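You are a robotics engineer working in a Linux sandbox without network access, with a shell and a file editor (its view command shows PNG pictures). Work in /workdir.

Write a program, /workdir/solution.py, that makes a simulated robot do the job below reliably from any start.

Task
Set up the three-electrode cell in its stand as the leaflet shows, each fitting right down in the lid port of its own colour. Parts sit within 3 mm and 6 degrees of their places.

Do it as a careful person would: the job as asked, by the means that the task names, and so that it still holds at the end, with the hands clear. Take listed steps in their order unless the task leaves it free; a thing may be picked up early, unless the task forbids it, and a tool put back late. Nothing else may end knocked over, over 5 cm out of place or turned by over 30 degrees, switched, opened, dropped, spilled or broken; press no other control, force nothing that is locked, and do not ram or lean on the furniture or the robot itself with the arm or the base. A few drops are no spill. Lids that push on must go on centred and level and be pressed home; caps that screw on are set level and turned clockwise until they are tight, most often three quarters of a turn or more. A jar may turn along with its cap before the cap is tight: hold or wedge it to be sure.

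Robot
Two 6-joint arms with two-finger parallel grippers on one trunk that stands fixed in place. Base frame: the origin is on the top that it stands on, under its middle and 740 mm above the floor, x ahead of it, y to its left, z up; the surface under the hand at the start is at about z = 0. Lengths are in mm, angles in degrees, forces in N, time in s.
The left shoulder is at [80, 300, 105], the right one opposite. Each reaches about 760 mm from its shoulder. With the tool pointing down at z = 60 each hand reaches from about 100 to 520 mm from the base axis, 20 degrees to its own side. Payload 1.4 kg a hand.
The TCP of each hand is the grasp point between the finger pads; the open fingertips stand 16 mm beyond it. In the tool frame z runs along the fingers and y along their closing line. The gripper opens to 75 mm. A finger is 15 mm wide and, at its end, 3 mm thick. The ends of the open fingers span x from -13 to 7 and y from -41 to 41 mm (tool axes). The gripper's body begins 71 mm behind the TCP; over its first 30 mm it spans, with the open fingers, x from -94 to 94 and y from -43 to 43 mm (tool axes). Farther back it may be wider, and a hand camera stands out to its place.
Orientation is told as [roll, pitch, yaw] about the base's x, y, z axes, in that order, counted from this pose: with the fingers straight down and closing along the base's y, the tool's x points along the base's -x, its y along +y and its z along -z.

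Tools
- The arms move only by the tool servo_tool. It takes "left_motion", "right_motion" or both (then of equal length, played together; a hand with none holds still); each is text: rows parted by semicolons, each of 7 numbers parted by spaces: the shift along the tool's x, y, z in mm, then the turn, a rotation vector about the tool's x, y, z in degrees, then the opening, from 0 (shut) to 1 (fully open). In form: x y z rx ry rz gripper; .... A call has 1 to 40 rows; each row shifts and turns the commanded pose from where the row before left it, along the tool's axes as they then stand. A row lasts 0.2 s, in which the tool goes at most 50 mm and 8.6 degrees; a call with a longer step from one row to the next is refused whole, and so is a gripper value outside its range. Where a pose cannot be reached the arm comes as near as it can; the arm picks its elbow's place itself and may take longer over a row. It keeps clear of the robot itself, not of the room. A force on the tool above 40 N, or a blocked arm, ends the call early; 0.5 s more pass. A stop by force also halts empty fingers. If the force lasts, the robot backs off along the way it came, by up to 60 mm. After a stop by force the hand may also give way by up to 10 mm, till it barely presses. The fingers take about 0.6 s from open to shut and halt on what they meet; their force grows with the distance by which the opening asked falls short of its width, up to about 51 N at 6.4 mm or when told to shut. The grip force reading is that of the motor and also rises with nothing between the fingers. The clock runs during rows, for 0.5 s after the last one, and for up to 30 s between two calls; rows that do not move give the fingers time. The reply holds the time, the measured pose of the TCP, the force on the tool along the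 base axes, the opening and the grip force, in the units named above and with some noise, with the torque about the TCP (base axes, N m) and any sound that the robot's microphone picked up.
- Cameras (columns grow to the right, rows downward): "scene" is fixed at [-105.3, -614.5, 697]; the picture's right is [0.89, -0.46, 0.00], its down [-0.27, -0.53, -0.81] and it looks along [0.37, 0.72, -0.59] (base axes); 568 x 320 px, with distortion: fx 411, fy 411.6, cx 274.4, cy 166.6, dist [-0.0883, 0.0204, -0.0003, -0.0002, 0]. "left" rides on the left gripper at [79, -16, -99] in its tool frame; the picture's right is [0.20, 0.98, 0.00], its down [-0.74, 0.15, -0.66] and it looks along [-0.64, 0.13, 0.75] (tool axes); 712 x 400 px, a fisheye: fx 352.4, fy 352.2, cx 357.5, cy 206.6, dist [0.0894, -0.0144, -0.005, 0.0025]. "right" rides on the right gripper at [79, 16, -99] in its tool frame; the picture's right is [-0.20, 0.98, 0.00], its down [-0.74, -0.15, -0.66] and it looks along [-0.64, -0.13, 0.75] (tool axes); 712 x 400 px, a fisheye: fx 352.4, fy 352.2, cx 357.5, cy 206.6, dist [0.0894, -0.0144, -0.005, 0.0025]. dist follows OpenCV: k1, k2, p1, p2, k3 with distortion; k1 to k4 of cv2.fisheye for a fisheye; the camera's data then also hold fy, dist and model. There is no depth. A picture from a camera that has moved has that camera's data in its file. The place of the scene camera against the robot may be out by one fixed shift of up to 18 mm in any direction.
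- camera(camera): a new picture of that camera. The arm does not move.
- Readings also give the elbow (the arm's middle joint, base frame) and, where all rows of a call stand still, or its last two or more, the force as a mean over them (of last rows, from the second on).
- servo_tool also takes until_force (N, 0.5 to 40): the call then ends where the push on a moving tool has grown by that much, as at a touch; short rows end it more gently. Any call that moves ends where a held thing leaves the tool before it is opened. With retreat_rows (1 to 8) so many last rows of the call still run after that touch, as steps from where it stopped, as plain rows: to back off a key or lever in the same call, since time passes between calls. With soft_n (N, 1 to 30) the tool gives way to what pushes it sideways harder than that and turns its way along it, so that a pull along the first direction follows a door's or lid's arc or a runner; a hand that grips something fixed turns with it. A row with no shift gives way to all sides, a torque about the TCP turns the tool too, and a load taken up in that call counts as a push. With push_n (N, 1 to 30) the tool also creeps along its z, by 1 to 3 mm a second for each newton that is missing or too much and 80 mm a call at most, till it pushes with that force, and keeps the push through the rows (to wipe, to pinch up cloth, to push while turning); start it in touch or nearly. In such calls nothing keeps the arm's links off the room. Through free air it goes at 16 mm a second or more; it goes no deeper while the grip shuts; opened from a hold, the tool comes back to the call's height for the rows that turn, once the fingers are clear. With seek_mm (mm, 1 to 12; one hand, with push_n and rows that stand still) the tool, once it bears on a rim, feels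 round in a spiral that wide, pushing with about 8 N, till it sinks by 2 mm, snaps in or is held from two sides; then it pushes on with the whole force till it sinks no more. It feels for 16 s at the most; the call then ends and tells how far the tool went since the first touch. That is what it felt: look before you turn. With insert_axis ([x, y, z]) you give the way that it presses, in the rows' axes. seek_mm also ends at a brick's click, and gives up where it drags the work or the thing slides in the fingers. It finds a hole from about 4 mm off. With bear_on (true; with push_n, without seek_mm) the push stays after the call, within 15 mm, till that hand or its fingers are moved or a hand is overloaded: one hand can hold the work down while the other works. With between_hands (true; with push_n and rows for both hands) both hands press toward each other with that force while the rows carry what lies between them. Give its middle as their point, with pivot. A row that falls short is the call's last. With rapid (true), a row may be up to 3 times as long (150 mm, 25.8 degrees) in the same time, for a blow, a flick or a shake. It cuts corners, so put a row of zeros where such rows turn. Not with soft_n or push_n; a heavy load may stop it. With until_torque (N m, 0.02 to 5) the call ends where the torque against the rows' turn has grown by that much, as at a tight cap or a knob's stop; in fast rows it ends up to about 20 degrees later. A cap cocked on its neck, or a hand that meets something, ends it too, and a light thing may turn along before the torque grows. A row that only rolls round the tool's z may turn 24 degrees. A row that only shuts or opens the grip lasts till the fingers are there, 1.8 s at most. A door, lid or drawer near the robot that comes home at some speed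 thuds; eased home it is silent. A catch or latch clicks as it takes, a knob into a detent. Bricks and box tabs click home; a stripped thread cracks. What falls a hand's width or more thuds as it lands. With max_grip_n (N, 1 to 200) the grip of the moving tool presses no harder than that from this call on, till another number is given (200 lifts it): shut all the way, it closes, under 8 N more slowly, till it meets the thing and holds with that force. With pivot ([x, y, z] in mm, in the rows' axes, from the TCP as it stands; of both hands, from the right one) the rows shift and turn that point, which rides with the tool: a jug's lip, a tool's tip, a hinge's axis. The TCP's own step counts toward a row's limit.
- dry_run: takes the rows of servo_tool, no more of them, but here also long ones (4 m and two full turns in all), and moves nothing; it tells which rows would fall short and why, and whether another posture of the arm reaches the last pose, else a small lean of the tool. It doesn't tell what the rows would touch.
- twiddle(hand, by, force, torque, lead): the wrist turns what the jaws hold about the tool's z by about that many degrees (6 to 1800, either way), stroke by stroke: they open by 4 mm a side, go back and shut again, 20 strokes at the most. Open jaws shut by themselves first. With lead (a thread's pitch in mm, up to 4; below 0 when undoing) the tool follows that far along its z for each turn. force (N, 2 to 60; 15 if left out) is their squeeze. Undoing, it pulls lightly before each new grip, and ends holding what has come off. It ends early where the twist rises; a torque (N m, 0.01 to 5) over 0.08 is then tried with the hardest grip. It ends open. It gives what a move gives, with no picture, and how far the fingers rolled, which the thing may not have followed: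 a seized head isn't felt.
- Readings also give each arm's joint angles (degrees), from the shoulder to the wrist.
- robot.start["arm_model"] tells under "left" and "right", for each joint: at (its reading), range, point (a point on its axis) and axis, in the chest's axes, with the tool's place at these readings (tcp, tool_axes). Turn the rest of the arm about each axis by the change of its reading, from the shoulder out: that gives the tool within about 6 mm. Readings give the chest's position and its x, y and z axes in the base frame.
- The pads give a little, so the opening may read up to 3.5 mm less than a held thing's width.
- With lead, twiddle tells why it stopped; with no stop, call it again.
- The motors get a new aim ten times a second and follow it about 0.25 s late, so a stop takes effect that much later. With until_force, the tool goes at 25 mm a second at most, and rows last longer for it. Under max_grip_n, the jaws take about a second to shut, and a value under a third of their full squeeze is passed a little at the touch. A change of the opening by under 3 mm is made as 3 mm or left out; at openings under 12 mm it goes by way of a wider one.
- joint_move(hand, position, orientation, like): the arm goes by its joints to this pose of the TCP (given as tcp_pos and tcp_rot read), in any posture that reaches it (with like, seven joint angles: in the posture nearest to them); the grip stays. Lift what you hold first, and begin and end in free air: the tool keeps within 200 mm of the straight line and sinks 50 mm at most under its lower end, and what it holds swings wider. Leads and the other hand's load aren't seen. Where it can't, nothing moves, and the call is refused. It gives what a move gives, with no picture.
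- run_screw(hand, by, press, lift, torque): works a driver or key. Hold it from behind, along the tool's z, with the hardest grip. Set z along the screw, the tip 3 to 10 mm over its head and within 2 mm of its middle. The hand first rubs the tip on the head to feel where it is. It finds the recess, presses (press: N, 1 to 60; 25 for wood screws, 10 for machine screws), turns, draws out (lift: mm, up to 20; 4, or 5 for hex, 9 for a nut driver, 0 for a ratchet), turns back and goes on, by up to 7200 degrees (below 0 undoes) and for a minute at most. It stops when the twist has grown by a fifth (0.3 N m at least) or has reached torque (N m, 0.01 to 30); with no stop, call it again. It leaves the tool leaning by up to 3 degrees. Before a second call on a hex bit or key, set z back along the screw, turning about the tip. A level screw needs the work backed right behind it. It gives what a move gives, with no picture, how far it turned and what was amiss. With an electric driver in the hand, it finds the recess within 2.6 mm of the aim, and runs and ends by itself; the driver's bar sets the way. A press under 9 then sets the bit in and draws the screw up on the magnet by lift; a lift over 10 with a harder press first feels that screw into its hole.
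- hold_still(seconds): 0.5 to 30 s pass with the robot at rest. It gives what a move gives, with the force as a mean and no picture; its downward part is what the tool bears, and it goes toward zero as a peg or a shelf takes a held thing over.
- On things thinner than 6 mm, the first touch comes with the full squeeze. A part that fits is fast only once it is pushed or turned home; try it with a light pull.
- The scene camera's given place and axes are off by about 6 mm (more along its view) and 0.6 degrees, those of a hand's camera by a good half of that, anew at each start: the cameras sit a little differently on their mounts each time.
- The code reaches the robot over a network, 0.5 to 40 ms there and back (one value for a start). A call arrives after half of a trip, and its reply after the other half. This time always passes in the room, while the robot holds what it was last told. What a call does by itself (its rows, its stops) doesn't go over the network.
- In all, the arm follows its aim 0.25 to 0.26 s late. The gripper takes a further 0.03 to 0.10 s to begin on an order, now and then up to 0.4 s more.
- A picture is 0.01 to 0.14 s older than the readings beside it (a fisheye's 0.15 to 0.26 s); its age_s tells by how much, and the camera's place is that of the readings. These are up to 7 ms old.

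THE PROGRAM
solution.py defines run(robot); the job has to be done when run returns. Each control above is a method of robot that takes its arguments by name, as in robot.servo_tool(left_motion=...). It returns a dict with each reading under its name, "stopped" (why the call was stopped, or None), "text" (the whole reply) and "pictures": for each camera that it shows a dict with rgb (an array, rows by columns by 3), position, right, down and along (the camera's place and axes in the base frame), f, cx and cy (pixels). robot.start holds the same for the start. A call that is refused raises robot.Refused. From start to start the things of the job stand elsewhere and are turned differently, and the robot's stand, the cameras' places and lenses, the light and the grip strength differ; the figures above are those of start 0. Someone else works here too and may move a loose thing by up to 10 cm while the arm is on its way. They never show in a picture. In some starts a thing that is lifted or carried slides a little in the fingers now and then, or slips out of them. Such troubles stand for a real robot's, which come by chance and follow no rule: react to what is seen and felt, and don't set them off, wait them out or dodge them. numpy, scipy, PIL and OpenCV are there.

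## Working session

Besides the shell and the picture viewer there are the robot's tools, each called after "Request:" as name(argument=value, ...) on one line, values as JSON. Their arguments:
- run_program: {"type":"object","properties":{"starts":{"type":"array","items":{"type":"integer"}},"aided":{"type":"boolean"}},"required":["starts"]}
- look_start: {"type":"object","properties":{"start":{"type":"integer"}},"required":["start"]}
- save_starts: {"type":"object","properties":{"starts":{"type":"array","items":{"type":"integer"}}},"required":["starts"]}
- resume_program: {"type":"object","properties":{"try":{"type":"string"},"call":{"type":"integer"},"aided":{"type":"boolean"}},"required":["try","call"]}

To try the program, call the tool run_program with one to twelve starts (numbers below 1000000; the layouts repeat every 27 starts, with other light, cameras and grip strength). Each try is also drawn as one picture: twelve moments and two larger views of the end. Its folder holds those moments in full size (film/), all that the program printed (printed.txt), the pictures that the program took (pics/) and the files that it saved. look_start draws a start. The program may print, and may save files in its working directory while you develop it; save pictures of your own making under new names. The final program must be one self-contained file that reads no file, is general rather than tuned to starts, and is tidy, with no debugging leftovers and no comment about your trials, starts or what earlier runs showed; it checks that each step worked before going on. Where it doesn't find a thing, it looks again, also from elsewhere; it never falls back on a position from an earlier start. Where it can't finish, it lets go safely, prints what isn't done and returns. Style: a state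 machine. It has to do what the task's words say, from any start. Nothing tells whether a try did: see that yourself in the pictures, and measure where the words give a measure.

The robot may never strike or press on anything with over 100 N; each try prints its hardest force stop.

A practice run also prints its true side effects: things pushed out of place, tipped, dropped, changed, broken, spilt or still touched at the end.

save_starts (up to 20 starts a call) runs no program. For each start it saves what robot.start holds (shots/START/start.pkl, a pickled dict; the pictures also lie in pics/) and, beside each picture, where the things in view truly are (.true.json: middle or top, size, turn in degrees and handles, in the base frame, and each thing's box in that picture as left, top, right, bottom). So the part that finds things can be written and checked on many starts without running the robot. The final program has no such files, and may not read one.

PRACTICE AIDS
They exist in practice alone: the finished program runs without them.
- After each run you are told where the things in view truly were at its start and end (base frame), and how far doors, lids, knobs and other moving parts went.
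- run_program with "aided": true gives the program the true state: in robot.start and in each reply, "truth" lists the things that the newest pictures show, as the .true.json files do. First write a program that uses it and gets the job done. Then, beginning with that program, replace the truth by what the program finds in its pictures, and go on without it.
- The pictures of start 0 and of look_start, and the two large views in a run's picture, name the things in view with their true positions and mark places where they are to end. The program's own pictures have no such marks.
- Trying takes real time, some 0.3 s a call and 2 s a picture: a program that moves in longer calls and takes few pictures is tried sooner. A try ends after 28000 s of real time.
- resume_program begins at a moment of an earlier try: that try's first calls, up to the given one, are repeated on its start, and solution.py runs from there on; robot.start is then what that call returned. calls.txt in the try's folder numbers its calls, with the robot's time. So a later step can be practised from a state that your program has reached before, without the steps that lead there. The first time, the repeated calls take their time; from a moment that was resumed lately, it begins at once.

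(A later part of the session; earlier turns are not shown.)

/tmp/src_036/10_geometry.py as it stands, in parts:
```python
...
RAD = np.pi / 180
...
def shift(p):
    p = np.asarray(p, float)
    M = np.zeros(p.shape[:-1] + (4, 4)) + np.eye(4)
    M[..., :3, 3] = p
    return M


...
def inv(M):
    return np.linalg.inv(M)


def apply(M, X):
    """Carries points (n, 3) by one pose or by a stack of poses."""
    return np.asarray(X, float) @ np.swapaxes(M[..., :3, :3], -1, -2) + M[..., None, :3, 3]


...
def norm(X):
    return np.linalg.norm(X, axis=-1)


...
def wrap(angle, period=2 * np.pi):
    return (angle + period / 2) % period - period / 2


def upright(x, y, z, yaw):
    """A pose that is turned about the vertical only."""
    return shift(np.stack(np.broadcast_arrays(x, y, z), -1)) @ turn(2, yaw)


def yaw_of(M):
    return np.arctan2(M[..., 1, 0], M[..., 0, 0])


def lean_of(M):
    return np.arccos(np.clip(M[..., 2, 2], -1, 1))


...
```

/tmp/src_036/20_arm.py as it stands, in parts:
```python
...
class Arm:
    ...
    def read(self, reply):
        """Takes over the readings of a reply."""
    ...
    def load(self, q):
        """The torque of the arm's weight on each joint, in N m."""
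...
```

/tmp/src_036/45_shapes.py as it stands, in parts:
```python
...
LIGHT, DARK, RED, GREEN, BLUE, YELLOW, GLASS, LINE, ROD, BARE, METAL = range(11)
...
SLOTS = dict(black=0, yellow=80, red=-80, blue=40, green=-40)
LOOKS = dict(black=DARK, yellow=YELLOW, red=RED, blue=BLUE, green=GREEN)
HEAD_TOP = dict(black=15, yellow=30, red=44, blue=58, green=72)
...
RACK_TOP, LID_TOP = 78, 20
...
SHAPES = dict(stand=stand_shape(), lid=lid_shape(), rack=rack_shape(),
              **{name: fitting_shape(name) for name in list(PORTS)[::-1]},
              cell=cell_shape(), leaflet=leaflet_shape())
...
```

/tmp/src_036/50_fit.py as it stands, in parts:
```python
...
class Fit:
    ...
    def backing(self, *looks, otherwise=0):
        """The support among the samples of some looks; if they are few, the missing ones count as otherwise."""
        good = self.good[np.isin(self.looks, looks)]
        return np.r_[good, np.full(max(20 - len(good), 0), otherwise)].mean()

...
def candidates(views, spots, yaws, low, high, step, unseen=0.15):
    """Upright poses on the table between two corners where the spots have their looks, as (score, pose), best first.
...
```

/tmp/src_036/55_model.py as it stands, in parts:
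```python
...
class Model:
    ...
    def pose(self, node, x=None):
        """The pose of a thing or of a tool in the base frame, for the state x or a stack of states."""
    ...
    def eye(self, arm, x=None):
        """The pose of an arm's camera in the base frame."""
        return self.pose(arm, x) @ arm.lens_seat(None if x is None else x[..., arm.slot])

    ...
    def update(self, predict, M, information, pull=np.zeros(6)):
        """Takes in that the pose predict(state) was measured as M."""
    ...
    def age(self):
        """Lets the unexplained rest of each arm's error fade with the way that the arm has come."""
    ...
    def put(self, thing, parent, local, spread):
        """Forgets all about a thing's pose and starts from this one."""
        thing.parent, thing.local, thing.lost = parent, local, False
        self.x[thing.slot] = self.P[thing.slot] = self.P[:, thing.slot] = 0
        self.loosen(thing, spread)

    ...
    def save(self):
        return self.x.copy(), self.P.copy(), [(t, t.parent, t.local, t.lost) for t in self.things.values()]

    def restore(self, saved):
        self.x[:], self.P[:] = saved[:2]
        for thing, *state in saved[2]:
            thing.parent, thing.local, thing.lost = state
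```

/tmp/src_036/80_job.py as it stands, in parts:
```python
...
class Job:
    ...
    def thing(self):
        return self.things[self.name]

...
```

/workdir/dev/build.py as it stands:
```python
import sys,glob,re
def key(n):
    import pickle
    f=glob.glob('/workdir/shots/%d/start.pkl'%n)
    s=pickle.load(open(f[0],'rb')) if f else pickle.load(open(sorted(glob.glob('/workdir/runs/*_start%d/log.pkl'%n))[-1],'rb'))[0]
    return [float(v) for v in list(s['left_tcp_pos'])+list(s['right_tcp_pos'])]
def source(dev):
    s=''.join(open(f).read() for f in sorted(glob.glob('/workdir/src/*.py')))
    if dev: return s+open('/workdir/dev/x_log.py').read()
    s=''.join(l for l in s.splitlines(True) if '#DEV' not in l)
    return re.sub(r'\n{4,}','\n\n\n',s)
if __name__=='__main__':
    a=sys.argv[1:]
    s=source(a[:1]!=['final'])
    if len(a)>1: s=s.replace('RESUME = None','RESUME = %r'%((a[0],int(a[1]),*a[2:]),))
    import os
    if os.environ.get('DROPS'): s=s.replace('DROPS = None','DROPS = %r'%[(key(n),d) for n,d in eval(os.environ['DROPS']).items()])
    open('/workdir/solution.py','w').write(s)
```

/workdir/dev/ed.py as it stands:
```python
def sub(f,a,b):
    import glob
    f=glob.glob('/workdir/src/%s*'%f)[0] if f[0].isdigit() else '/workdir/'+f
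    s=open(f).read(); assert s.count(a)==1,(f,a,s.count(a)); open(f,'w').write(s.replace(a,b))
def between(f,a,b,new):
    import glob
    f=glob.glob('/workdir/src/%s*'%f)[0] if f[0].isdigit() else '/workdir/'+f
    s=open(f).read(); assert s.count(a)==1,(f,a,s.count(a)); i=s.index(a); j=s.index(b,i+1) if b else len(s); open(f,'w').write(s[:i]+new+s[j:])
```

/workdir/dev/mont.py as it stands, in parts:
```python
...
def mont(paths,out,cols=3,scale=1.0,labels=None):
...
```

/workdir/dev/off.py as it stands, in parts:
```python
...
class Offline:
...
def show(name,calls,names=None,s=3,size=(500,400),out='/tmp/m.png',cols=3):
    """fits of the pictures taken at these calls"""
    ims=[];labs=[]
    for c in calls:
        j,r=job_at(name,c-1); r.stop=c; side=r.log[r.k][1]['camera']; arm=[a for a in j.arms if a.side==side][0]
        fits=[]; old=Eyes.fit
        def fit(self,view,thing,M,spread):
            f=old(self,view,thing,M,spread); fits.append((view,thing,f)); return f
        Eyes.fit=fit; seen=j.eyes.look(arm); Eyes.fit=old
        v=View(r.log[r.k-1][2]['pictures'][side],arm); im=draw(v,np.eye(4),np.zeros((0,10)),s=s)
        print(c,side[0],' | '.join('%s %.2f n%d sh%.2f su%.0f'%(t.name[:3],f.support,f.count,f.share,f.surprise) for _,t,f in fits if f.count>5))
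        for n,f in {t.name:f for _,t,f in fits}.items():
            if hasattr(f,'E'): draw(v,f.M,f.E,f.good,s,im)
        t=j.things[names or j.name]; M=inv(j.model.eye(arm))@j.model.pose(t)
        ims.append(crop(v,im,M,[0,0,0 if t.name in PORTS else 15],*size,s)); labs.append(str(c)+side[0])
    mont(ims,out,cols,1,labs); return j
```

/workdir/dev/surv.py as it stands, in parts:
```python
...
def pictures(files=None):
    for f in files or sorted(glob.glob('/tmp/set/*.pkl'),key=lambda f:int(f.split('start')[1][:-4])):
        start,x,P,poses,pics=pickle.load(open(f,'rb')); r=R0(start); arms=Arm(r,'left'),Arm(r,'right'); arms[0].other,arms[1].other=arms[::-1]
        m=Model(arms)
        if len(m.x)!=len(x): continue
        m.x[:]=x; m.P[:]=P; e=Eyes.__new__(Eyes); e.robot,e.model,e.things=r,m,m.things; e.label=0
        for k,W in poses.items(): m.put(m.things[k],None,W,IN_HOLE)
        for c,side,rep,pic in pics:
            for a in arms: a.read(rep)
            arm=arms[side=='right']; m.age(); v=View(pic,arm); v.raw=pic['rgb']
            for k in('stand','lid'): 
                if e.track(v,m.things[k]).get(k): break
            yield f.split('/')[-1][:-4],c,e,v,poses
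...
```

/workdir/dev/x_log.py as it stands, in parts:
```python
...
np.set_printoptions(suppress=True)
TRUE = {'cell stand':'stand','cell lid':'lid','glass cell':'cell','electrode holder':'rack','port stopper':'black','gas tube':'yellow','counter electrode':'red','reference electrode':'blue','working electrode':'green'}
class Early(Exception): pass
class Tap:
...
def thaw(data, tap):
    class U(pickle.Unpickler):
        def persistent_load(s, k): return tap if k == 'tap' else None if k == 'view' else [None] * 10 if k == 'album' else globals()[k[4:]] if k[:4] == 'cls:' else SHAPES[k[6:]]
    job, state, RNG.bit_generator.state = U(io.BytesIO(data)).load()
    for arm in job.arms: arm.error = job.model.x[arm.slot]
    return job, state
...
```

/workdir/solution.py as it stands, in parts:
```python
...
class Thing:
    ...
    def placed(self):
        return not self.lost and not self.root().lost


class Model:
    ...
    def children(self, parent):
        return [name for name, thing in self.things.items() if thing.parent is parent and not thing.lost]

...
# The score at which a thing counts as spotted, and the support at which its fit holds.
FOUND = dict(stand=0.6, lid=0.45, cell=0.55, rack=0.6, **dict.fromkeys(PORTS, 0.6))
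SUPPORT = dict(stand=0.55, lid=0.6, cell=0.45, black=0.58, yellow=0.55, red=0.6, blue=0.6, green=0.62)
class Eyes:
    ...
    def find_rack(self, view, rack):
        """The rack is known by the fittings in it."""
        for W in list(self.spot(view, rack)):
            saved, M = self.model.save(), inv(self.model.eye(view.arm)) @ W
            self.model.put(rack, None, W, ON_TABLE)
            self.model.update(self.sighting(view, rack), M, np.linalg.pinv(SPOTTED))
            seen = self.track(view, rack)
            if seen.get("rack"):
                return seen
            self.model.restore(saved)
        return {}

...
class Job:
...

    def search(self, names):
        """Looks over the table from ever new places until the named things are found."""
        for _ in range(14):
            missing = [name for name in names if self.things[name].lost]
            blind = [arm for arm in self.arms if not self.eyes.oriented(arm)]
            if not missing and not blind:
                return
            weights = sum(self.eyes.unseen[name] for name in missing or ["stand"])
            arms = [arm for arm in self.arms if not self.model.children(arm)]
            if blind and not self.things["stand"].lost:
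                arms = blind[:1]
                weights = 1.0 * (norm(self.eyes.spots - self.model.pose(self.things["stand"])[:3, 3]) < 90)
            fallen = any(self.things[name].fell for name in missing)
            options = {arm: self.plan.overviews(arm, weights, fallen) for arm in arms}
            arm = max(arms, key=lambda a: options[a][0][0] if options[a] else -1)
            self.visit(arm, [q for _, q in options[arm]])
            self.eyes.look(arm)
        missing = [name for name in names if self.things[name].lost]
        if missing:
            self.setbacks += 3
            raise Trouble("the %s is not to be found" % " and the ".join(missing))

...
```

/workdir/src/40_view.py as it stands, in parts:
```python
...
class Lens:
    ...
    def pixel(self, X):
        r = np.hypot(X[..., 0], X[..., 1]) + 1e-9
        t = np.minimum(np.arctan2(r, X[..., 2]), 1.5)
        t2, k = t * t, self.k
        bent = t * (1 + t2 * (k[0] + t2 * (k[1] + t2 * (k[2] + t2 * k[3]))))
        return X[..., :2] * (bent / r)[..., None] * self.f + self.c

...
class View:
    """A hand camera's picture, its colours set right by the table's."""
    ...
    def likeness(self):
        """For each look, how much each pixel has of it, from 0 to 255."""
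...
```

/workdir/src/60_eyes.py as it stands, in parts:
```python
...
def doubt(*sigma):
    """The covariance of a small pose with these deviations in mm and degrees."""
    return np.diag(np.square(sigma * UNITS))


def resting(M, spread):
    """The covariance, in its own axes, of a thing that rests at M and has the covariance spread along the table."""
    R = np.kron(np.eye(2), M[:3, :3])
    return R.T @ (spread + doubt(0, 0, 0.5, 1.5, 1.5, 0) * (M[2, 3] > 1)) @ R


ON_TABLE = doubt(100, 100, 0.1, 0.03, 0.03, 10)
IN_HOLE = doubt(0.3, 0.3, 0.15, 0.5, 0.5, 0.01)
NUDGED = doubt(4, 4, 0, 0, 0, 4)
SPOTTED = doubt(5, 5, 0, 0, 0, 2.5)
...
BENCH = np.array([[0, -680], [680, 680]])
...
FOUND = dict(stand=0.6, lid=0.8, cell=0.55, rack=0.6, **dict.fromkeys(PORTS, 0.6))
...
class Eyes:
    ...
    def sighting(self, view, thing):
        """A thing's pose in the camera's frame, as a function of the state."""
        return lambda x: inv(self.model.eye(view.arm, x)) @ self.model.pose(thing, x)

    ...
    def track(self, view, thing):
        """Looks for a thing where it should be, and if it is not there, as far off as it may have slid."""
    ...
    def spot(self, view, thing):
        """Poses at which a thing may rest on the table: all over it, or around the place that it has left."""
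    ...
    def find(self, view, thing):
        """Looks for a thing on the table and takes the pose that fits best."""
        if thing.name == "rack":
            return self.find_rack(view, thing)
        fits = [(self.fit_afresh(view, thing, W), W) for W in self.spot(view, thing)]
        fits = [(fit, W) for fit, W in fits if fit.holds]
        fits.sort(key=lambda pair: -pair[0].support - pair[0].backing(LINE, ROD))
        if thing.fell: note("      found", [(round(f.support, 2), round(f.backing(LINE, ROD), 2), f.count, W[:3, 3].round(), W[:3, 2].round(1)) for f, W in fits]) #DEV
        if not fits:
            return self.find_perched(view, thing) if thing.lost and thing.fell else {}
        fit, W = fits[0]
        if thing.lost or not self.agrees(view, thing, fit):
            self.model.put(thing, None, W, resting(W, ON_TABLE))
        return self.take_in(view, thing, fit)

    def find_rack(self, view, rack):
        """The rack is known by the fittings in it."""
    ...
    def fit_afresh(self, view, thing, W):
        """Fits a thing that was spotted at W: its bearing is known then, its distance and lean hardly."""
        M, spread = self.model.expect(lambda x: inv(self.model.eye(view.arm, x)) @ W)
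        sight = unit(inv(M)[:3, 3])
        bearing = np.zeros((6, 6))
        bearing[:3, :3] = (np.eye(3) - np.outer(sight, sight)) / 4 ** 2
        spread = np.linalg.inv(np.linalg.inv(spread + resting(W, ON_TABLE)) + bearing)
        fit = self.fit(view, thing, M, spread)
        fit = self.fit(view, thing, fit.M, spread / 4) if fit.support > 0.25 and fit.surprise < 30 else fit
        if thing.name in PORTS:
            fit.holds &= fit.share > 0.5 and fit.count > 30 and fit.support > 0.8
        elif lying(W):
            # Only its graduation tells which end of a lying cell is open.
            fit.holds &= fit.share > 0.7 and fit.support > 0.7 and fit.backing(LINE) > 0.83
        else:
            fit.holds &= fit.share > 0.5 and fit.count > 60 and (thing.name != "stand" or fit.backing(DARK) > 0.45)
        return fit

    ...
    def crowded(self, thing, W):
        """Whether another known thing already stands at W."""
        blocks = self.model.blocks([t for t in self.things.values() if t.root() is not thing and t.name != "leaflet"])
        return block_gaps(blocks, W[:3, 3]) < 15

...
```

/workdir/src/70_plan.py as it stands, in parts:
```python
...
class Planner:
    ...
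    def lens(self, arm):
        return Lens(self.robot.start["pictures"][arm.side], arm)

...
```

```bash
cd /workdir/dev; python3 - <<'E'
from ed import *
sub('60','''        spread = np.linalg.inv(np.linalg.inv(spread + resting(W, ON_TABLE)) + bearing)
''','''        spread = np.linalg.inv(np.linalg.inv(spread + settling(thing, W)) + bearing)
''')
sub('60','''            self.model.put(thing, None, W, resting(W, ON_TABLE))
''','''            self.model.put(thing, None, W, settling(thing, W))
''')
sub('60','''ON_TABLE = doubt(''','''def settling(thing, W):
    """The covariance of a thing that was spotted on the table at W. A fallen lid may lean on something."""
    return resting(W, ON_TABLE) + doubt(0, 0, 4, 12, 12, 0) * (thing.fell and thing.name == "lid")


ON_TABLE = doubt(''')
sub('60','''            fit.holds &= fit.share > 0.5 and fit.count > 60 and (thing.name != "stand" or fit.backing(DARK) > 0.45)
''','''            # Only its plate tells how the stand is turned, and only its colours how the lid is.
            telling = dict(stand=[DARK], lid=[RED, BLUE, YELLOW]).get(thing.name, [])
            fit.holds &= fit.share > 0.5 and fit.count > 60 and all(fit.backing(look) > 0.45 for look in telling)
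''')
E
cd ..; python3 dev/build.py; cd dev; cat > t72.py <<'E'
from off import *
import sys
for name,calls in [('037_start30',range(48,100)),('037_start23',range(54,90)),('037_start20',range(55,64)),('037_start28',range(67,76)),('037_start6',range(54,63))][int(sys.argv[1])::2]:
    r=Offline(name,0); last={}; print(name)
    for k,(fn,kw,rep) in enumerate(r.log):
        if fn!='camera':
            for s in('left','right'):
                if s+'_tcp_pos' in rep: last[s]=rep
            continue
        c=k+1; sn=[s for s in r.snaps if s[0]<=c]
        if c not in calls: continue
        j,_=thaw(sn[-1][2],Tap(r))
        for a in j.arms:
            if a.side in last: a.read(last[a.side])
        arm=[a for a in j.arms if a.side==kw['camera']][0]; lid=j.things['lid']
        j.model.put(lid,None,upright(300,0,0,0),NUDGED); lid.lost=lid.fell=True
        v=View(rep['pictures'][arm.side],arm); j.model.age(); j.eyes.track(v,j.things['stand'])
        T=[t for t in (rep.get('truth') or last[arm.side].get('truth') or []) if t['name']=='cell lid']
        t=time.time(); P=list(j.eyes.spot(v,lid)); F=[j.eyes.fit_afresh(v,lid,W) for W in P]; line=''
        for f in sorted(F,key=lambda f:-f.support)[:2]:
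            W=j.model.eye(arm)@f.M; line+=' | %s s%.2f b%.2f su%.0f %s yaw %.0f lean %.0f'%('Y' if f.holds else 'n',f.support,min(f.backing(l) for l in(RED,BLUE,YELLOW)),f.surprise,apply(W,[(0,0,10)])[0].round(),yaw_of(W)/RAD,lean_of(W)/RAD)
        print(' ',c,len(P),[(t['centre'],t['yaw'],t['tilt']) for t in T],line,'%.0fs'%(time.time()-t),flush=True)
E
(python3 t72.py 0 > /tmp/o0 2>&1 & python3 t72.py 1 > /tmp/o1 2>&1; wait); cat /tmp/o0 /tmp/o1 | cut -c1-210
```

```text
037_start30
  50 4 [([391.0, 369.0, 17.0], -96.0, 19)]  | Y s0.98 b1.00 su0 [388. 369.  16.] yaw -95 lean 19 | n s0.83 b0.00 su0 [387. 369.  16.] yaw -4 lean 20 1s
  52 4 [([391.0, 369.0, 17.0], -96.0, 19)]  | Y s0.99 b1.00 su0 [388. 368.  17.] yaw -95 lean 19 | n s0.84 b0.00 su0 [388. 368.  17.] yaw -4 lean 19 1s
  54 0 [([391.0, 369.0, 17.0], -96.0, 19)]  0s
  56 0 [([391.0, 369.0, 17.0], -96.0, 19)]  0s
  60 4 [([391.0, 369.0, 17.0], -96.0, 19)]  | Y s0.99 b1.00 su0 [388. 369.  17.] yaw -95 lean 20 | n s0.84 b0.00 su0 [388. 369.  17.] yaw -4 lean 20 1s
  62 4 [([391.0, 369.0, 17.0], -96.0, 19)]  | Y s0.99 b1.00 su0 [387. 369.  17.] yaw -95 lean 19 | n s0.84 b0.00 su0 [387. 369.  18.] yaw 176 lean 19 1s
  64 4 [([391.0, 369.0, 17.0], -96.0, 19)]  | Y s0.98 b1.00 su0 [387. 369.  17.] yaw -95 lean 19 | n s0.81 b0.00 su0 [387. 369.  18.] yaw 176 lean 19 1s
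  68 4 [([391.0, 369.0, 17.0], -96.0, 19)]  | Y s0.98 b1.00 su0 [388. 368.  17.] yaw -95 lean 20 | n s0.83 b0.00 su0 [388. 368.  17.] yaw 176 lean 20 1s
  70 4 [([391.0, 369.0, 17.0], -96.0, 19)]  | Y s0.98 b1.00 su0 [388. 369.  17.] yaw -95 lean 19 | n s0.83 b0.00 su0 [388. 368.  17.] yaw -4 lean 20 1s
  72 4 [([391.0, 369.0, 17.0], -96.0, 19)]  | Y s1.00 b1.00 su0 [387. 369.  17.] yaw -95 lean 20 | n s0.85 b0.00 su0 [387. 369.  18.] yaw 176 lean 20 1s
  74 4 [([391.0, 369.0, 17.0], -96.0, 19)]  | Y s0.97 b1.00 su0 [387. 369.  17.] yaw -95 lean 19 | n s0.81 b0.00 su0 [387. 369.  17.] yaw -4 lean 19 1s
  78 4 [([391.0, 369.0, 17.0], -96.0, 19)]  | Y s1.00 b1.00 su0 [389. 369.  16.] yaw -96 lean 19 | n s0.84 b0.00 su0 [389. 369.  17.] yaw -4 lean 19 1s
  80 4 [([391.0, 369.0, 17.0], -96.0, 19)]  | Y s1.00 b1.00 su0 [387. 369.  17.] yaw -95 lean 19 | n s0.85 b0.00 su0 [387. 369.  17.] yaw -4 lean 20 1s
  82 4 [([391.0, 369.0, 17.0], -96.0, 19)]  | Y s0.98 b1.00 su0 [387. 369.  17.] yaw -95 lean 19 | n s0.82 b0.00 su0 [387. 369.  17.] yaw 176 lean 19 1s
  86 0 [([391.0, 369.0, 17.0], -96.0, 19)]  0s
  88 4 [([391.0, 369.0, 17.0], -96.0, 19)]  | Y s1.00 b1.00 su0 [386. 368.  18.] yaw -95 lean 20 | n s0.85 b0.00 su0 [386. 368.  18.] yaw -4 lean 20 1s
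  90 4 [([391.0, 369.0, 17.0], -96.0, 19)]  | Y s0.99 b1.00 su0 [387. 368.  18.] yaw -95 lean 20 | n s0.83 b0.00 su0 [387. 368.  18.] yaw -4 lean 20 1s
  94 4 [([391.0, 369.0, 17.0], -96.0, 19)]  | Y s0.97 b1.00 su0 [388. 369.  17.] yaw -95 lean 20 | n s0.82 b0.00 su0 [388. 369.  17.] yaw 176 lean 20 1s
  96 0 [([391.0, 369.0, 17.0], -96.0, 19)]  0s
  98 0 [([391.0, 369.0, 17.0], -96.0, 19)]  0s
037_start20
  58 4 [([245.0, 302.0, 12.0], 78.0, 6)]  | n s1.00 b0.30 su0 [246. 302.  13.] yaw 78 lean 6 | n s0.96 b0.00 su0 [246. 302.  14.] yaw -12 lean 5 1s
  60 4 [([245.0, 302.0, 12.0], 78.0, 6)]  | Y s0.99 b1.00 su0 [247. 302.  13.] yaw 78 lean 6 | n s0.84 b0.00 su0 [247. 302.  13.] yaw -12 lean 6 1s
  62 4 [([245.0, 302.0, 12.0], 78.0, 6)]  | Y s0.99 b1.00 su0 [246. 301.  12.] yaw 78 lean 6 | n s0.84 b0.00 su0 [246. 301.  12.] yaw 168 lean 6 1s
037_start6
  57 4 [([306.0, -167.0, 10.0], 153.0, 0)]  | Y s1.00 b1.00 su0 [ 305. -165.   10.] yaw 153 lean 1 | n s0.84 b0.00 su0 [ 305. -165.   11.] yaw -117 lean 1 1s
  59 0 [([306.0, -167.0, 10.0], 153.0, 0)]  0s
  61 4 [([306.0, -167.0, 10.0], 153.0, 0)]  | Y s0.99 b1.00 su0 [ 305. -168.   10.] yaw 153 lean 0 | n s0.84 b0.00 su0 [ 305. -168.   11.] yaw -117 lean 0 1s
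037_start23
  57 4 [([234.0, -163.0, 18.0], 149.0, 22)]  | Y s0.98 b1.00 su0 [ 231. -161.   18.] yaw 148 lean 22 | n s0.81 b0.00 su0 [ 231. -161.   18.] yaw -125 lean 22 1s
  59 12 [([234.0, -163.0, 18.0], 149.0, 22)]  | Y s0.98 b1.00 su0 [ 231. -161.   17.] yaw 149 lean 22 | n s0.80 b0.00 su0 [ 231. -161.   18.] yaw -124 lean 22 2s
  61 0 [([234.0, -163.0, 18.0], 149.0, 22)]  0s
  63 0 [([234.0, -163.0, 18.0], 149.0, 22)]  0s
  65 4 [([234.0, -163.0, 18.0], 149.0, 22)]  | Y s0.95 b1.00 su0 [ 231. -163.   19.] yaw 148 lean 23 | n s0.86 b0.00 su1 [ 230. -163.   19.] yaw -125 lean 27 1s
  67 0 [([234.0, -163.0, 18.0], 149.0, 22)]  0s
  69 4 [([234.0, -163.0, 18.0], 149.0, 22)]  | Y s0.96 b1.00 su0 [ 231. -160.   18.] yaw 148 lean 22 | n s0.82 b0.00 su0 [ 231. -160.   18.] yaw -124 lean 22 1s
  71 4 [([234.0, -163.0, 18.0], 149.0, 22)]  | Y s0.96 b1.00 su0 [ 231. -161.   17.] yaw 148 lean 22 | n s0.80 b0.00 su0 [ 231. -162.   18.] yaw -124 lean 22 1s
  73 0 [([234.0, -163.0, 18.0], 149.0, 22)]  0s
  75 0 [([234.0, -163.0, 18.0], 149.0, 22)]  0s
  77 8 [([234.0, -163.0, 18.0], 149.0, 22)]  | n s0.34 b0.22 su0 [597. 280.  11.] yaw -45 lean 24 | n s0.32 b0.09 su0 [575. 287.  16.] yaw -52 lean 13 1s
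  79 0 [([234.0, -163.0, 18.0], 149.0, 22)]  0s
  81 0 [([234.0, -163.0, 18.0], 149.0, 22)]  0s
  84 0 [([234.0, -163.0, 18.0], 149.0, 22)]  0s
  88 0 [([234.0, -163.0, 18.0], 149.0, 22)]  0s
037_start28
  70 4 [([441.0, 282.0, 10.0], 132.0, 0)]  | Y s0.98 b1.00 su0 [440. 283.  10.] yaw 132 lean 0 | n s0.84 b0.00 su0 [440. 283.  11.] yaw -138 lean 0 1s
  72 0 [([441.0, 282.0, 10.0], 132.0, 0)]  0s
  74 4 [([441.0, 282.0, 10.0], 132.0, 0)]  | Y s0.98 b1.00 su0 [440. 283.  10.] yaw 132 lean 0 | n s0.82 b0.00 su0 [440. 283.  11.] yaw -137 lean 0 1s
```

```bash
cd /workdir; python3 - <<'E'
import json,glob,numpy as np
R={}
for n in range(27):
    T={}
    for f in glob.glob('shots/%d/**/*.true.json'%n,recursive=True):
        d=json.load(open(f)); d=d if isinstance(d,list) else d.get('things') or list(d.values())[0]
        for t in d: T[t['name']]=t
    if 'cell stand' not in T: print(n,list(T)); continue
    S=np.array(T['cell stand']['centre'][:2])
    for k in('cell stand','cell lid','glass cell','electrode holder'):
        if k in T:
            p=np.array(T[k]['centre'][:2]); R.setdefault(k,[]).append([np.linalg.norm(p),np.linalg.norm(p-S),p[0],abs(p[1]),min(np.linalg.norm(p-[80,300]),np.linalg.norm(p-[80,-300]))])
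for k,v in R.items(): print(k,len(v),'r, d_stand, x, |y|, d_shoulder'); print(np.percentile(v,[0,50,100],axis=0).round())
E
head -40 runs/037_start3/notes.txt | cut -c1-150
```

```text
14 []
cell stand 26 r, d_stand, x, |y|, d_shoulder
[[179.   0. 134. 118. 154.]
 [383.   0. 272. 236. 207.]
 [447.   0. 371. 346. 301.]]
cell lid 25 r, d_stand, x, |y|, d_shoulder
[[128. 171.  53.   3. 151.]
 [355. 267. 290. 101. 305.]
 [655. 355. 511. 533. 476.]]
glass cell 26 r, d_stand, x, |y|, d_shoulder
[[194. 143. 159.  36. 101.]
 [381. 170. 308. 175. 286.]
 [610. 242. 554. 372. 477.]]
electrode holder 26 r, d_stand, x, |y|, d_shoulder
[[164. 155. 137.  30. 156.]
 [525. 248. 244. 465. 267.]
 [625. 365. 339. 574. 339.]]
0 -- survey None
4    look l sta+ cel+
6    look r sta-
8    look l sta+ cel+
10    look r 
12    look r sta+ cel+
14    look r 
16    look r 
18    look l 
20    look l sta+ lid+
22    look r 
24    look r sta+
26    look r 
28    look l 
30    look l 
32    look r 
34    look r sta+ cel-
36    look r 
38    look l sta+ cel+
38 Setback: the rack is not to be found.
38 -- recover None
38 -- survey None
42    look l sta+ cel+
44    look r sta- gre+ blu+ bla+ yel+ rac+
44 -- choose None
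44 left tilt 20 rise 62
44 -- approach cell
46    look l lid+
48    look l lid+ cel+
48 -- grasp cell
49 grip miss [1.1 0.4 0.9]
50 width 56.3 23.4
50 -- lift cell
51       truth [409.0, 266.0, 93.0] -128.0 1 inhand [ 6.   0.4 10.8]
51 -- carry cell
51    LET GO ('cell', 'carry', 7) of 13 [286.2, 348.1, 125.5] [([314.0, 334.0, 70.0], 0)]
52    STOP 52 test: let go
52       truth [314.0, 334.0, 70.0] -123.0 0 inhand [ -3.7 -16.7  60.8]
52 Setback: the left arm stopped short (test: let go).
52 -- recover cell
```

```bash
cd /workdir/dev; cat > t73.py <<'E'
from off import *
name='037_start3'
r=Offline(name,0); print([(s[0],s[1]) for s in r.snaps[:5]])
c,state,data=[s for s in r.snaps if s[1]=='choose'][0]; j,_=thaw(data,Tap(r)); R=j.model.pose(j.things['rack']); print(R[:2,3].round(),yaw_of(R)/RAD, j.model.pose(j.things['stand'])[:2,3].round())
c,state,data=[s for s in r.snaps if s[1]=='recover'][0]; j,_=thaw(data,Tap(r))
U=np.round(-np.log(j.eyes.unseen['rack'])/np.log(5)).astype(int).reshape(14,-1)
k=np.argmin(norm(j.eyes.spots-R[:3,3])); 
for i in range(13,-1,-1): print(''.join(('[%d]' if i*U.shape[1]+jj==k else ' %d ')%U[i,jj] for jj in range(U.shape[1]-1,-1,-1)))
ims=[];labs=[]
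for k,(fn,kw,rep) in enumerate(r.log[:44]):
    if fn=='camera': ims.append(np.ascontiguousarray(rep['pictures'][kw['camera']]['rgb'][::-2,::-2,::-1])); labs.append('%d%s'%(k+1,kw['camera'][0]))
mont(ims,'/tmp/m.png',4,1,labs)
E
python3 t73.py
```

```text
[(0, 'survey'), (38, 'recover'), (38, 'survey'), (44, 'choose'), (44, 'approach')]
[159. 165.] -141.89305032511012 [286. 345.]
 0  1  1  2  2  2  1  1  1  4  3  4  3  1  1  2  2  1  2  2  3  3  3  3  3  3  2  2  2  2  1  1  1 
 1  1  2  2  2  2  2  3  3  4  5  5  4  4  4  2  2  2  2  2  4  3  3  3  3  3  2  2  2  2  1  1  1 
 1  3  3  3  2  2  3  3  3  5  5  5  4  4  4  3  4  3  2  2  4  4  3  3  3  2  2  2  2  2  2  2  1 
 2  3  3  3  3  1  3  3  4  5  5  5  5  5  4  4  4  3  2  2  2  3  4  3  2  2  2  2  2  2  2  2  2 
 3  3  3  3  2  3  3  5  5  6  6  5  5  5  5  3  2  2  2  2  1  3  3  3  3  3  3  2  2  2  3  3  2 
 2  2  3  3  3  3  5  5  5  6  6  6  6  5  4  3  3  3  3  4  2  3  1  1  2  2  2  3  3  3  3  3  2 
 2  2  2  2  3  3  6  5  5  6  6  5  5  4  2  3  3  3  3  4  3  3  2  1  1  1  1  2  3  4  3  3  2 
 3  3  3  3  3  3  5  4  3  5  5  5  4  3  2  2  3  3  3  4  3  1  2  2  1  1  2  3  3  3  2  2  2 
 3  3  3  4  4  4  5  3  3  4  4  4  5  3  2  2  3  3  4  3  2  2  2  2  1  2  2  3  3  3  2  2  1 
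 2  3  3  4  4  3  5  4  3  4  4  4  2  3  3  3  3  3  3  4  3  3  3  3  4  2  3  3  3  3  2  2  2 
 2  3  3  3  3  3  4  4  3  3  3  2  2  2  3  3  3  4  3  4  3  3  3  4  3  3  3  3  3  3  3  3  2 
 1  1  2  3  2  2  4  4  3  2  2  2 [2] 2  2  1  1  2  3  3  3  3  2  3  3  3  2  3  3  3  3  3  2 
 1  1  2  2  2  2  3  3  4  2  2  2  2  2  1  1  1  1  3  3  2  2  1  1  2  2  1  1  2  2  3  3  2 
 1  1  2  2  2  2  2  2  1  2  2  2  2  2  1  1  1  1  1  2  2  1  1  1  2  1  1  1  2  2  2  2  1 
```

View /tmp/m.png

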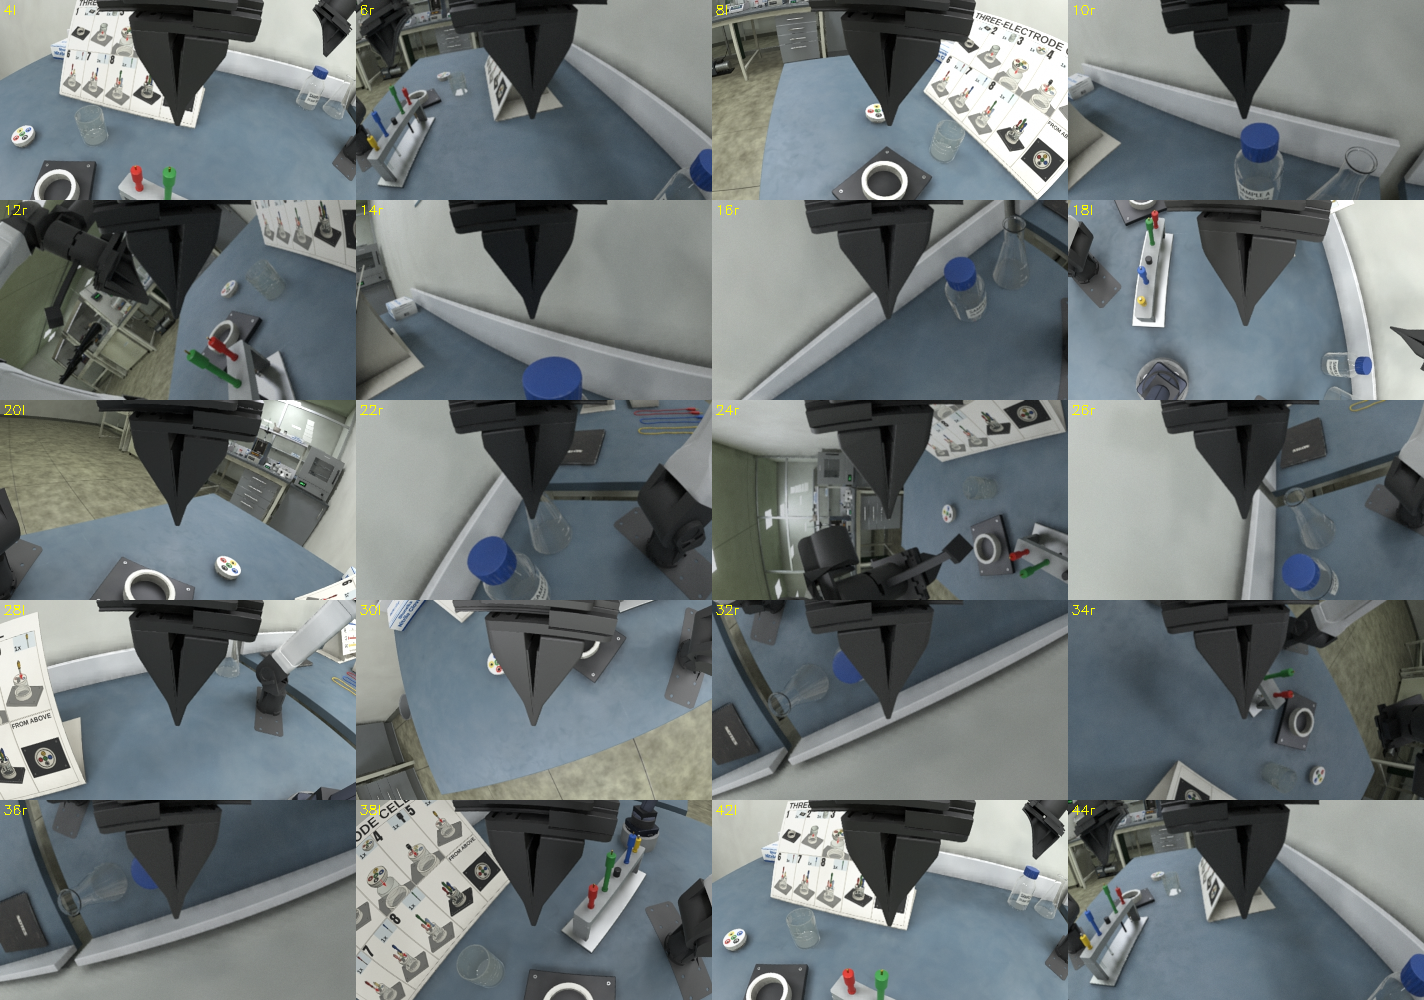

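```bash
cd /workdir/dev; cat > t74.py <<'E'
from off import *
name='037_start3'
r=Offline(name,0); last={}
c,state,data=[s for s in r.snaps if s[1]=='choose'][0]
for k,(fn,kw,rep) in enumerate(r.log[:44]):
    if fn!='camera':
        for s in('left','right'):
            if s+'_tcp_pos' in rep: last[s]=rep
        continue
    if k+1 not in(6,18,38,44): continue
    j,_=thaw(data,Tap(r))
    for a in j.arms: a.read(last[a.side])
    arm=[a for a in j.arms if a.side==kw['camera']][0]; rack=j.things['rack']; W=j.model.pose(rack); j.model.age()
    v=View(rep['pictures'][arm.side],arm); eye=j.model.eye(arm)
    spots,yaws,_=SHAPES['rack'].stances[0]
    spots=spots+[(LOOKS[n], [(SLOTS[n], 0, RACK_TOP + q * HEAD_TOP[n]) for q in (0.3, 0.6, 0.85)]) for n in SLOTS]
    C=candidates([(v.lens,eye,v.likeness,v.lens.hidden)],spots,yaws,W[:2,3]-60,W[:2,3]+60,3); print(k+1,[(round(float(s),2),M[:2,3].round(),round(yaw_of(M)/RAD)) for s,M in C[:2]])
    M=C[0][1]
    for look,p in spots:
        uv=v.lens.pixel(apply(inv(eye)@M,p)).astype(np.float32); print('   ',look,cv2.remap(v.likeness[look],uv[None],None,1)[0].tolist(), cv2.remap(v.rgb,uv[None],None,1)[0][1].round())
    rack.lost=True; print(j.eyes.find_rack(v,rack))
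E
python3 t74.py; timeout 550 python3 surv.py | cut -c1-900
```

```text
6 [(1.0, array([159., 168.]), -144), (0.31, array([ 99., 126.]), 36)]
    10 [255, 255, 255, 255, 255, 255, 255, 255, 255, 255, 255, 255] [177. 194. 206.]
    9 [0, 215, 255, 255, 255, 255, 250, 255, 255, 255, 255, 255] [121. 140. 159.]
    1 [255, 255, 229] [51. 56. 61.]
    5 [255, 255, 255] [142. 129.  33.]
    2 [255, 255, 255] [105.  33.  32.]
    4 [255, 255, 255] [ 31.  61. 121.]
    3 [255, 255, 255] [33. 83. 47.]
{'blue': True, 'black': True, 'yellow': True, 'rack': True}
18 [(0.56, array([162., 159.]), -144), (0.31, array([204., 147.]), -57)]
    10 [255, 0, 255, 255, 255, 255, 0, 255, 255, 255, 255, 255] [ 97. 119. 135.]
    9 [0, 255, 255, 255, 255, 255, 255, 255, 255, 255, 255, 255] [ 93. 114. 133.]
    1 [255, 255, 255] [38. 42. 46.]
    5 [255, 255, 255] [142. 133.  58.]
    2 [0, 0, 0] [148. 162. 175.]
    4 [255, 255, 255] [ 43.  65. 115.]
    3 [0, 0, 0] [138. 152. 162.]
{}
38 [(0.57, array([165., 165.]), -138), (0.34, array([129., 171.]), -168)]
    10 [255, 255, 255, 0, 255, 45, 255, 235, 24, 59, 0, 0] [144. 157. 168.]
    9 [255, 255, 255, 255, 255, 255, 255, 255, 255, 0, 0, 0] [ 81. 100. 115.]
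    1 [255, 255, 255] [29. 34. 36.]
    5 [0, 0, 0] [ 30.  70. 144.]
    2 [255, 255, 255] [133.  41.  39.]
    4 [0, 0, 15] [65. 73. 80.]
    3 [255, 255, 255] [37. 93. 51.]
{}
44 [(1.0, array([159., 168.]), -144), (0.31, array([ 99., 126.]), 36)]
    10 [255, 255, 255, 255, 255, 255, 255, 255, 255, 255, 255, 255] [174. 192. 205.]
    9 [0, 190, 251, 255, 255, 255, 223, 255, 255, 255, 255, 255] [117. 138. 156.]
    1 [255, 255, 243] [46. 51. 55.]
    5 [255, 255, 255] [142. 130.  34.]
    2 [255, 255, 255] [103.  35.  34.]
    4 [255, 255, 255] [ 32.  62. 124.]
    3 [255, 255, 255] [39. 87. 53.]
{'blue': True, 'black': True, 'yellow': True, 'rack': True}
stand 39 thr 0.6 missed 0 [0.85 0.86 0.9  0.94 0.98]
    [(0.84, '2008', 16, 474), (0.85, '15', 6, 490), (0.85, '26', 42, 366), (0.85, '3', 34, 487), (0.86, '3', 24, 493), (0.87, '1001', 6, 487), (0.88, '2000', 6, 492), (0.88, '2013', 6, 499), (0.89, '2024', 4, 361), (0.89, '2026', 16, 403), (0.9, '26', 4, 367), (0.91, '13', 6, 451), (0.92, '1', 20, 380), (0.92, '28', 16, 405), (0.92, '3026', 6, 495), (0.93, '1012', 6, 453), (0.93, '2011', 6, 457), (0.94, '1', 16, 400), (0.94, '11', 6, 391), (0.94, '2009', 6, 389), (0.95, '1010', 6, 381), (0.95, '108', 4, 346)]
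lid 105 thr 0.8 missed 0 [0.93 0.95 0.98 1.01 1.02]
    [(0.89, '2023', 4, 455), (0.92, '2026', 12, 492), (0.93, '1', 4, 517), (0.93, '1006', 10, 519), (0.93, '2014', 4, 446), (0.93, '2016', 4, 462), (0.93, '22', 4, 496), (0.93, '28', 4, 522), (0.94, '30', 4, 487), (0.94, '7', 10, 513), (0.95, '103', 4, 485), (0.95, '16', 4, 453), (0.95, '2005', 10, 509), (0.95, '2026', 4, 523), (0.95, '3', 4, 496), (0.95, '3', 42, 496), (0.96, '18', 6, 329), (0.96, '2014', 6, 433), (0.96, '2020', 4, 497), (0.97, '1', 12, 489), (0.97, '103', 8, 449), (0.97, '18', 4, 460)]
cell 113 thr 0.55 missed 2 [0.78 0.81 0.87 0.91 0.93]
    [(0.46, '2013', 8, 361), (0.49, '2013', 4, 378), (0.68, '7', 22, 415), (0.74, '20', 12, 333), (0.74, '5', 10, 395), (0.77, '2017', 28, 310), (0.79, '2005', 24, 457), (0.79, '2021', 10, 393), (0.8, '1006', 18, 462), (0.8, '18', 10, 368), (0.81, '2018', 12, 385), (0.81, '3', 24, 490), (0.81, '4073', 4, 515), (0.82, '2016', 10, 375), (0.84, '12', 6, 339), (0.84, '2011', 4, 317), (0.84, '2021', 4, 522), (0.85, '2019', 4, 514), (0.85, '23', 4, 517), (0.85, '3', 34, 465), (0.85, '8', 6, 415), (0.86, '0', 4, 404)]
rack 87 thr 0.6 missed 3 [0.71 0.85 0.89 0.94 0.96]
    [(0.47, '22', 6, 473), (0.51, '103', 6, 482), (0.55, '2020', 6, 474), (0.66, '2039', 10, 374), (0.69, '2008', 10, 373), (0.76, '2013', 4, 451), (0.78, '10', 10, 370), (0.8, '15', 4, 452), (0.85, '2013', 6, 322), (0.85, '2024', 4, 330), (0.85, '26', 4, 334), (0.85, '26', 42, 333), (0.86, '2000', 4, 422), (0.87, '7', 20, 327), (0.88, '1001', 4, 423), (0.88, '117', 4, 391), (0.89, '1012', 6, 343), (0.89, '112', 10, 338), (0.89, '2017', 12, 361), (0.89, '2023', 10, 350), (0.89, '2024', 6, 424), (0.89, '3026', 4, 424)]
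```

```bash
cd /workdir/dev; cat > t75.py <<'E'
from surv import *
out=[]
F=sorted(glob.glob('/tmp/set/*.pkl'))[int(sys.argv[1])::2]
FOUND['rack']=0.3
for name,c,e,v,poses in pictures(F):
    if 'rack' not in poses: continue
    m=e.model; W=poses['rack']; rack=e.things['rack']; saved=m.save()
    for n,x in SLOTS.items(): m.put(e.things[n],rack,shift([x,0,RACK_TOP]),IN_HOLE)
    rack.lost=True; eye=m.eye(v.arm)
    spots,yaws,_=SHAPES['rack'].stances[0]
    spots=spots+[(LOOKS[n], [(SLOTS[n], 0, RACK_TOP + q * HEAD_TOP[n]) for q in (0.3, 0.6, 0.85)]) for n in SLOTS]
    for s,M in candidates([(v.lens,eye,v.likeness,v.lens.hidden)],spots,yaws,*BENCH,3):
        if s<0.33 or e.crowded(rack,M): continue
        s2=m.save(); X=inv(eye)@M; m.put(rack,None,M,ON_TABLE); m.update(e.sighting(v,rack),X,np.linalg.pinv(SPOTTED)); seen=e.track(v,rack); R=m.pose(rack)
        out.append((name[4:].replace('start',''),c,round(float(s),2),bool(seen.get('rack')),sum(seen.values())-seen.get('rack',0),len(seen)-1,int(norm((R-W)[:2,3])),round(wrap(yaw_of(R)-yaw_of(W))/RAD)))
        m.restore(s2)
    m.restore(saved)
pickle.dump(out,open('/tmp/t75_%s.pkl'%sys.argv[1],'wb'))
E
(timeout 570 python3 t75.py 0 > /tmp/o0 2>&1 & timeout 570 python3 t75.py 1 > /tmp/o1 2>&1; wait); cat /tmp/o0 /tmp/o1 | tail -5; python3 - <<'E'
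import pickle,numpy as np
O=pickle.load(open('/tmp/t75_0.pkl','rb'))+pickle.load(open('/tmp/t75_1.pkl','rb'))
for lo,hi in((.33,.4),(.4,.45),(.45,.5),(.5,.55),(.55,.6),(.6,.7),(.7,2)):
    S=[o for o in O if lo<=o[2]<hi]; A=[o for o in S if o[3]]; G=[o for o in A if o[6]<15 and abs(o[7])<6]
    print(lo,hi,len(S),'accepted',len(A),'good',len(G),[o for o in A if o not in G][:6])
E
```

```text
0.33 0.4 231 accepted 55 good 8 [('16', 10, 0.38, True, 1, 2, 128, -108), ('125', 6, 0.35, True, 1, 2, 76, -58), ('125', 6, 0.35, True, 1, 2, 10, -18), ('125', 6, 0.35, True, 1, 1, 64, 45), ('125', 6, 0.35, True, 1, 2, 113, -89), ('125', 10, 0.34, True, 1, 2, 86, 65)]
0.4 0.45 29 accepted 7 good 3 [('2011', 6, 0.4, True, 1, 2, 149, 140), ('2026', 14, 0.41, True, 1, 2, 60, -99), ('13', 6, 0.4, True, 1, 2, 148, 137), ('22', 4, 0.44, True, 2, 4, 39, -59)]
0.45 0.5 13 accepted 5 good 4 [('103', 8, 0.47, True, 1, 2, 49, 36)]
0.5 0.55 17 accepted 13 good 12 [('1006', 26, 0.5, True, 1, 2, 21, 16)]
0.55 0.6 12 accepted 11 good 11 []
0.6 0.7 18 accepted 14 good 13 [('2020', 8, 0.6, True, 2, 3, 3, -6)]
0.7 2 133 accepted 98 good 97 [('9', 4, 0.9, True, 5, 5, 8, 8)]
```

```bash
cd /workdir/dev; python3 - <<'E'
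from ed import *
sub('60','''            if seen.get("rack"):
                return seen
            self.model.restore(saved)''','''            if seen.get("rack") and sum(seen.values()) > min(2, len(self.model.children(rack))):
                return seen
            self.model.restore(saved)''')
sub('60','''        """The rack is known by the fittings in it."""''','''        """The rack is known by two or more of the fittings in it."""''')
sub('60','cell=0.55, rack=0.6, **','cell=0.55, rack=0.5, **')
sub('80','''            weights = sum(self.eyes.unseen[name] for name in missing or ["stand"])
''','''            weights = sum(self.eyes.unseen[name] for name in missing or ["stand"]) * self.nearness()
''')
sub('80','''    def search(self, names):
''','''    def nearness(self):
        """How near each place of the table is to the things found so far, for the rest is likeliest to be there."""
        found = [self.model.pose(self.things[name])[:3, 3] for name in FOUND if self.things[name].placed()]
        return 1 / (1 + (norm(self.eyes.spots[:, None] - found).min(1) / 280) ** 4) if found else 1

    def search(self, names):
''')
E
cd ..; DROPS="{30:[('lid','carry',7)],23:[('lid','carry',11)],20:[('lid','carry',10)],3:[('lid','carry',6)],26:[('lid','carry',6)],1:[('lid','carry',8)],22:[('lid','carry',7)],9:[('lid','carry',9)]}" python3 dev/build.py; python3 -m py_compile solution.py; grep -n "^DROPS" solution.py | cut -c1-200; cat dev/build.py
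```

```text
2219:DROPS = [([397.8, 294.2, 114.1, 388.2, -219.2, 122.3], [('lid', 'carry', 7)]), ([397.8, 294.6, 114.4, 398.0, -294.3, 121.6], [('lid', 'carry', 11)]), ([396.7, 294.2, 111.9, 397.8, -295.1, 121.9],
import sys,glob,re
def key(n):
    import pickle
    f=glob.glob('/workdir/shots/%d/start.pkl'%n)
    s=pickle.load(open(f[0],'rb')) if f else pickle.load(open(sorted(glob.glob('/workdir/runs/*_start%d/log.pkl'%n))[-1],'rb'))[0]
    return [float(v) for v in list(s['left_tcp_pos'])+list(s['right_tcp_pos'])]
def source(dev):
    s=''.join(open(f).read() for f in sorted(glob.glob('/workdir/src/*.py')))
    if dev: return s+open('/workdir/dev/x_log.py').read()
    s=''.join(l for l in s.splitlines(True) if '#DEV' not in l)
    return re.sub(r'\n{4,}','\n\n\n',s)
if __name__=='__main__':
    a=sys.argv[1:]
    s=source(a[:1]!=['final'])
    if len(a)>1: s=s.replace('RESUME = None','RESUME = %r'%((a[0],int(a[1]),*a[2:]),))
    import os
    if os.environ.get('DROPS'): s=s.replace('DROPS = None','DROPS = %r'%[(key(n),d) for n,d in eval(os.environ['DROPS']).items()])
    open('/workdir/solution.py','w').write(s)
```

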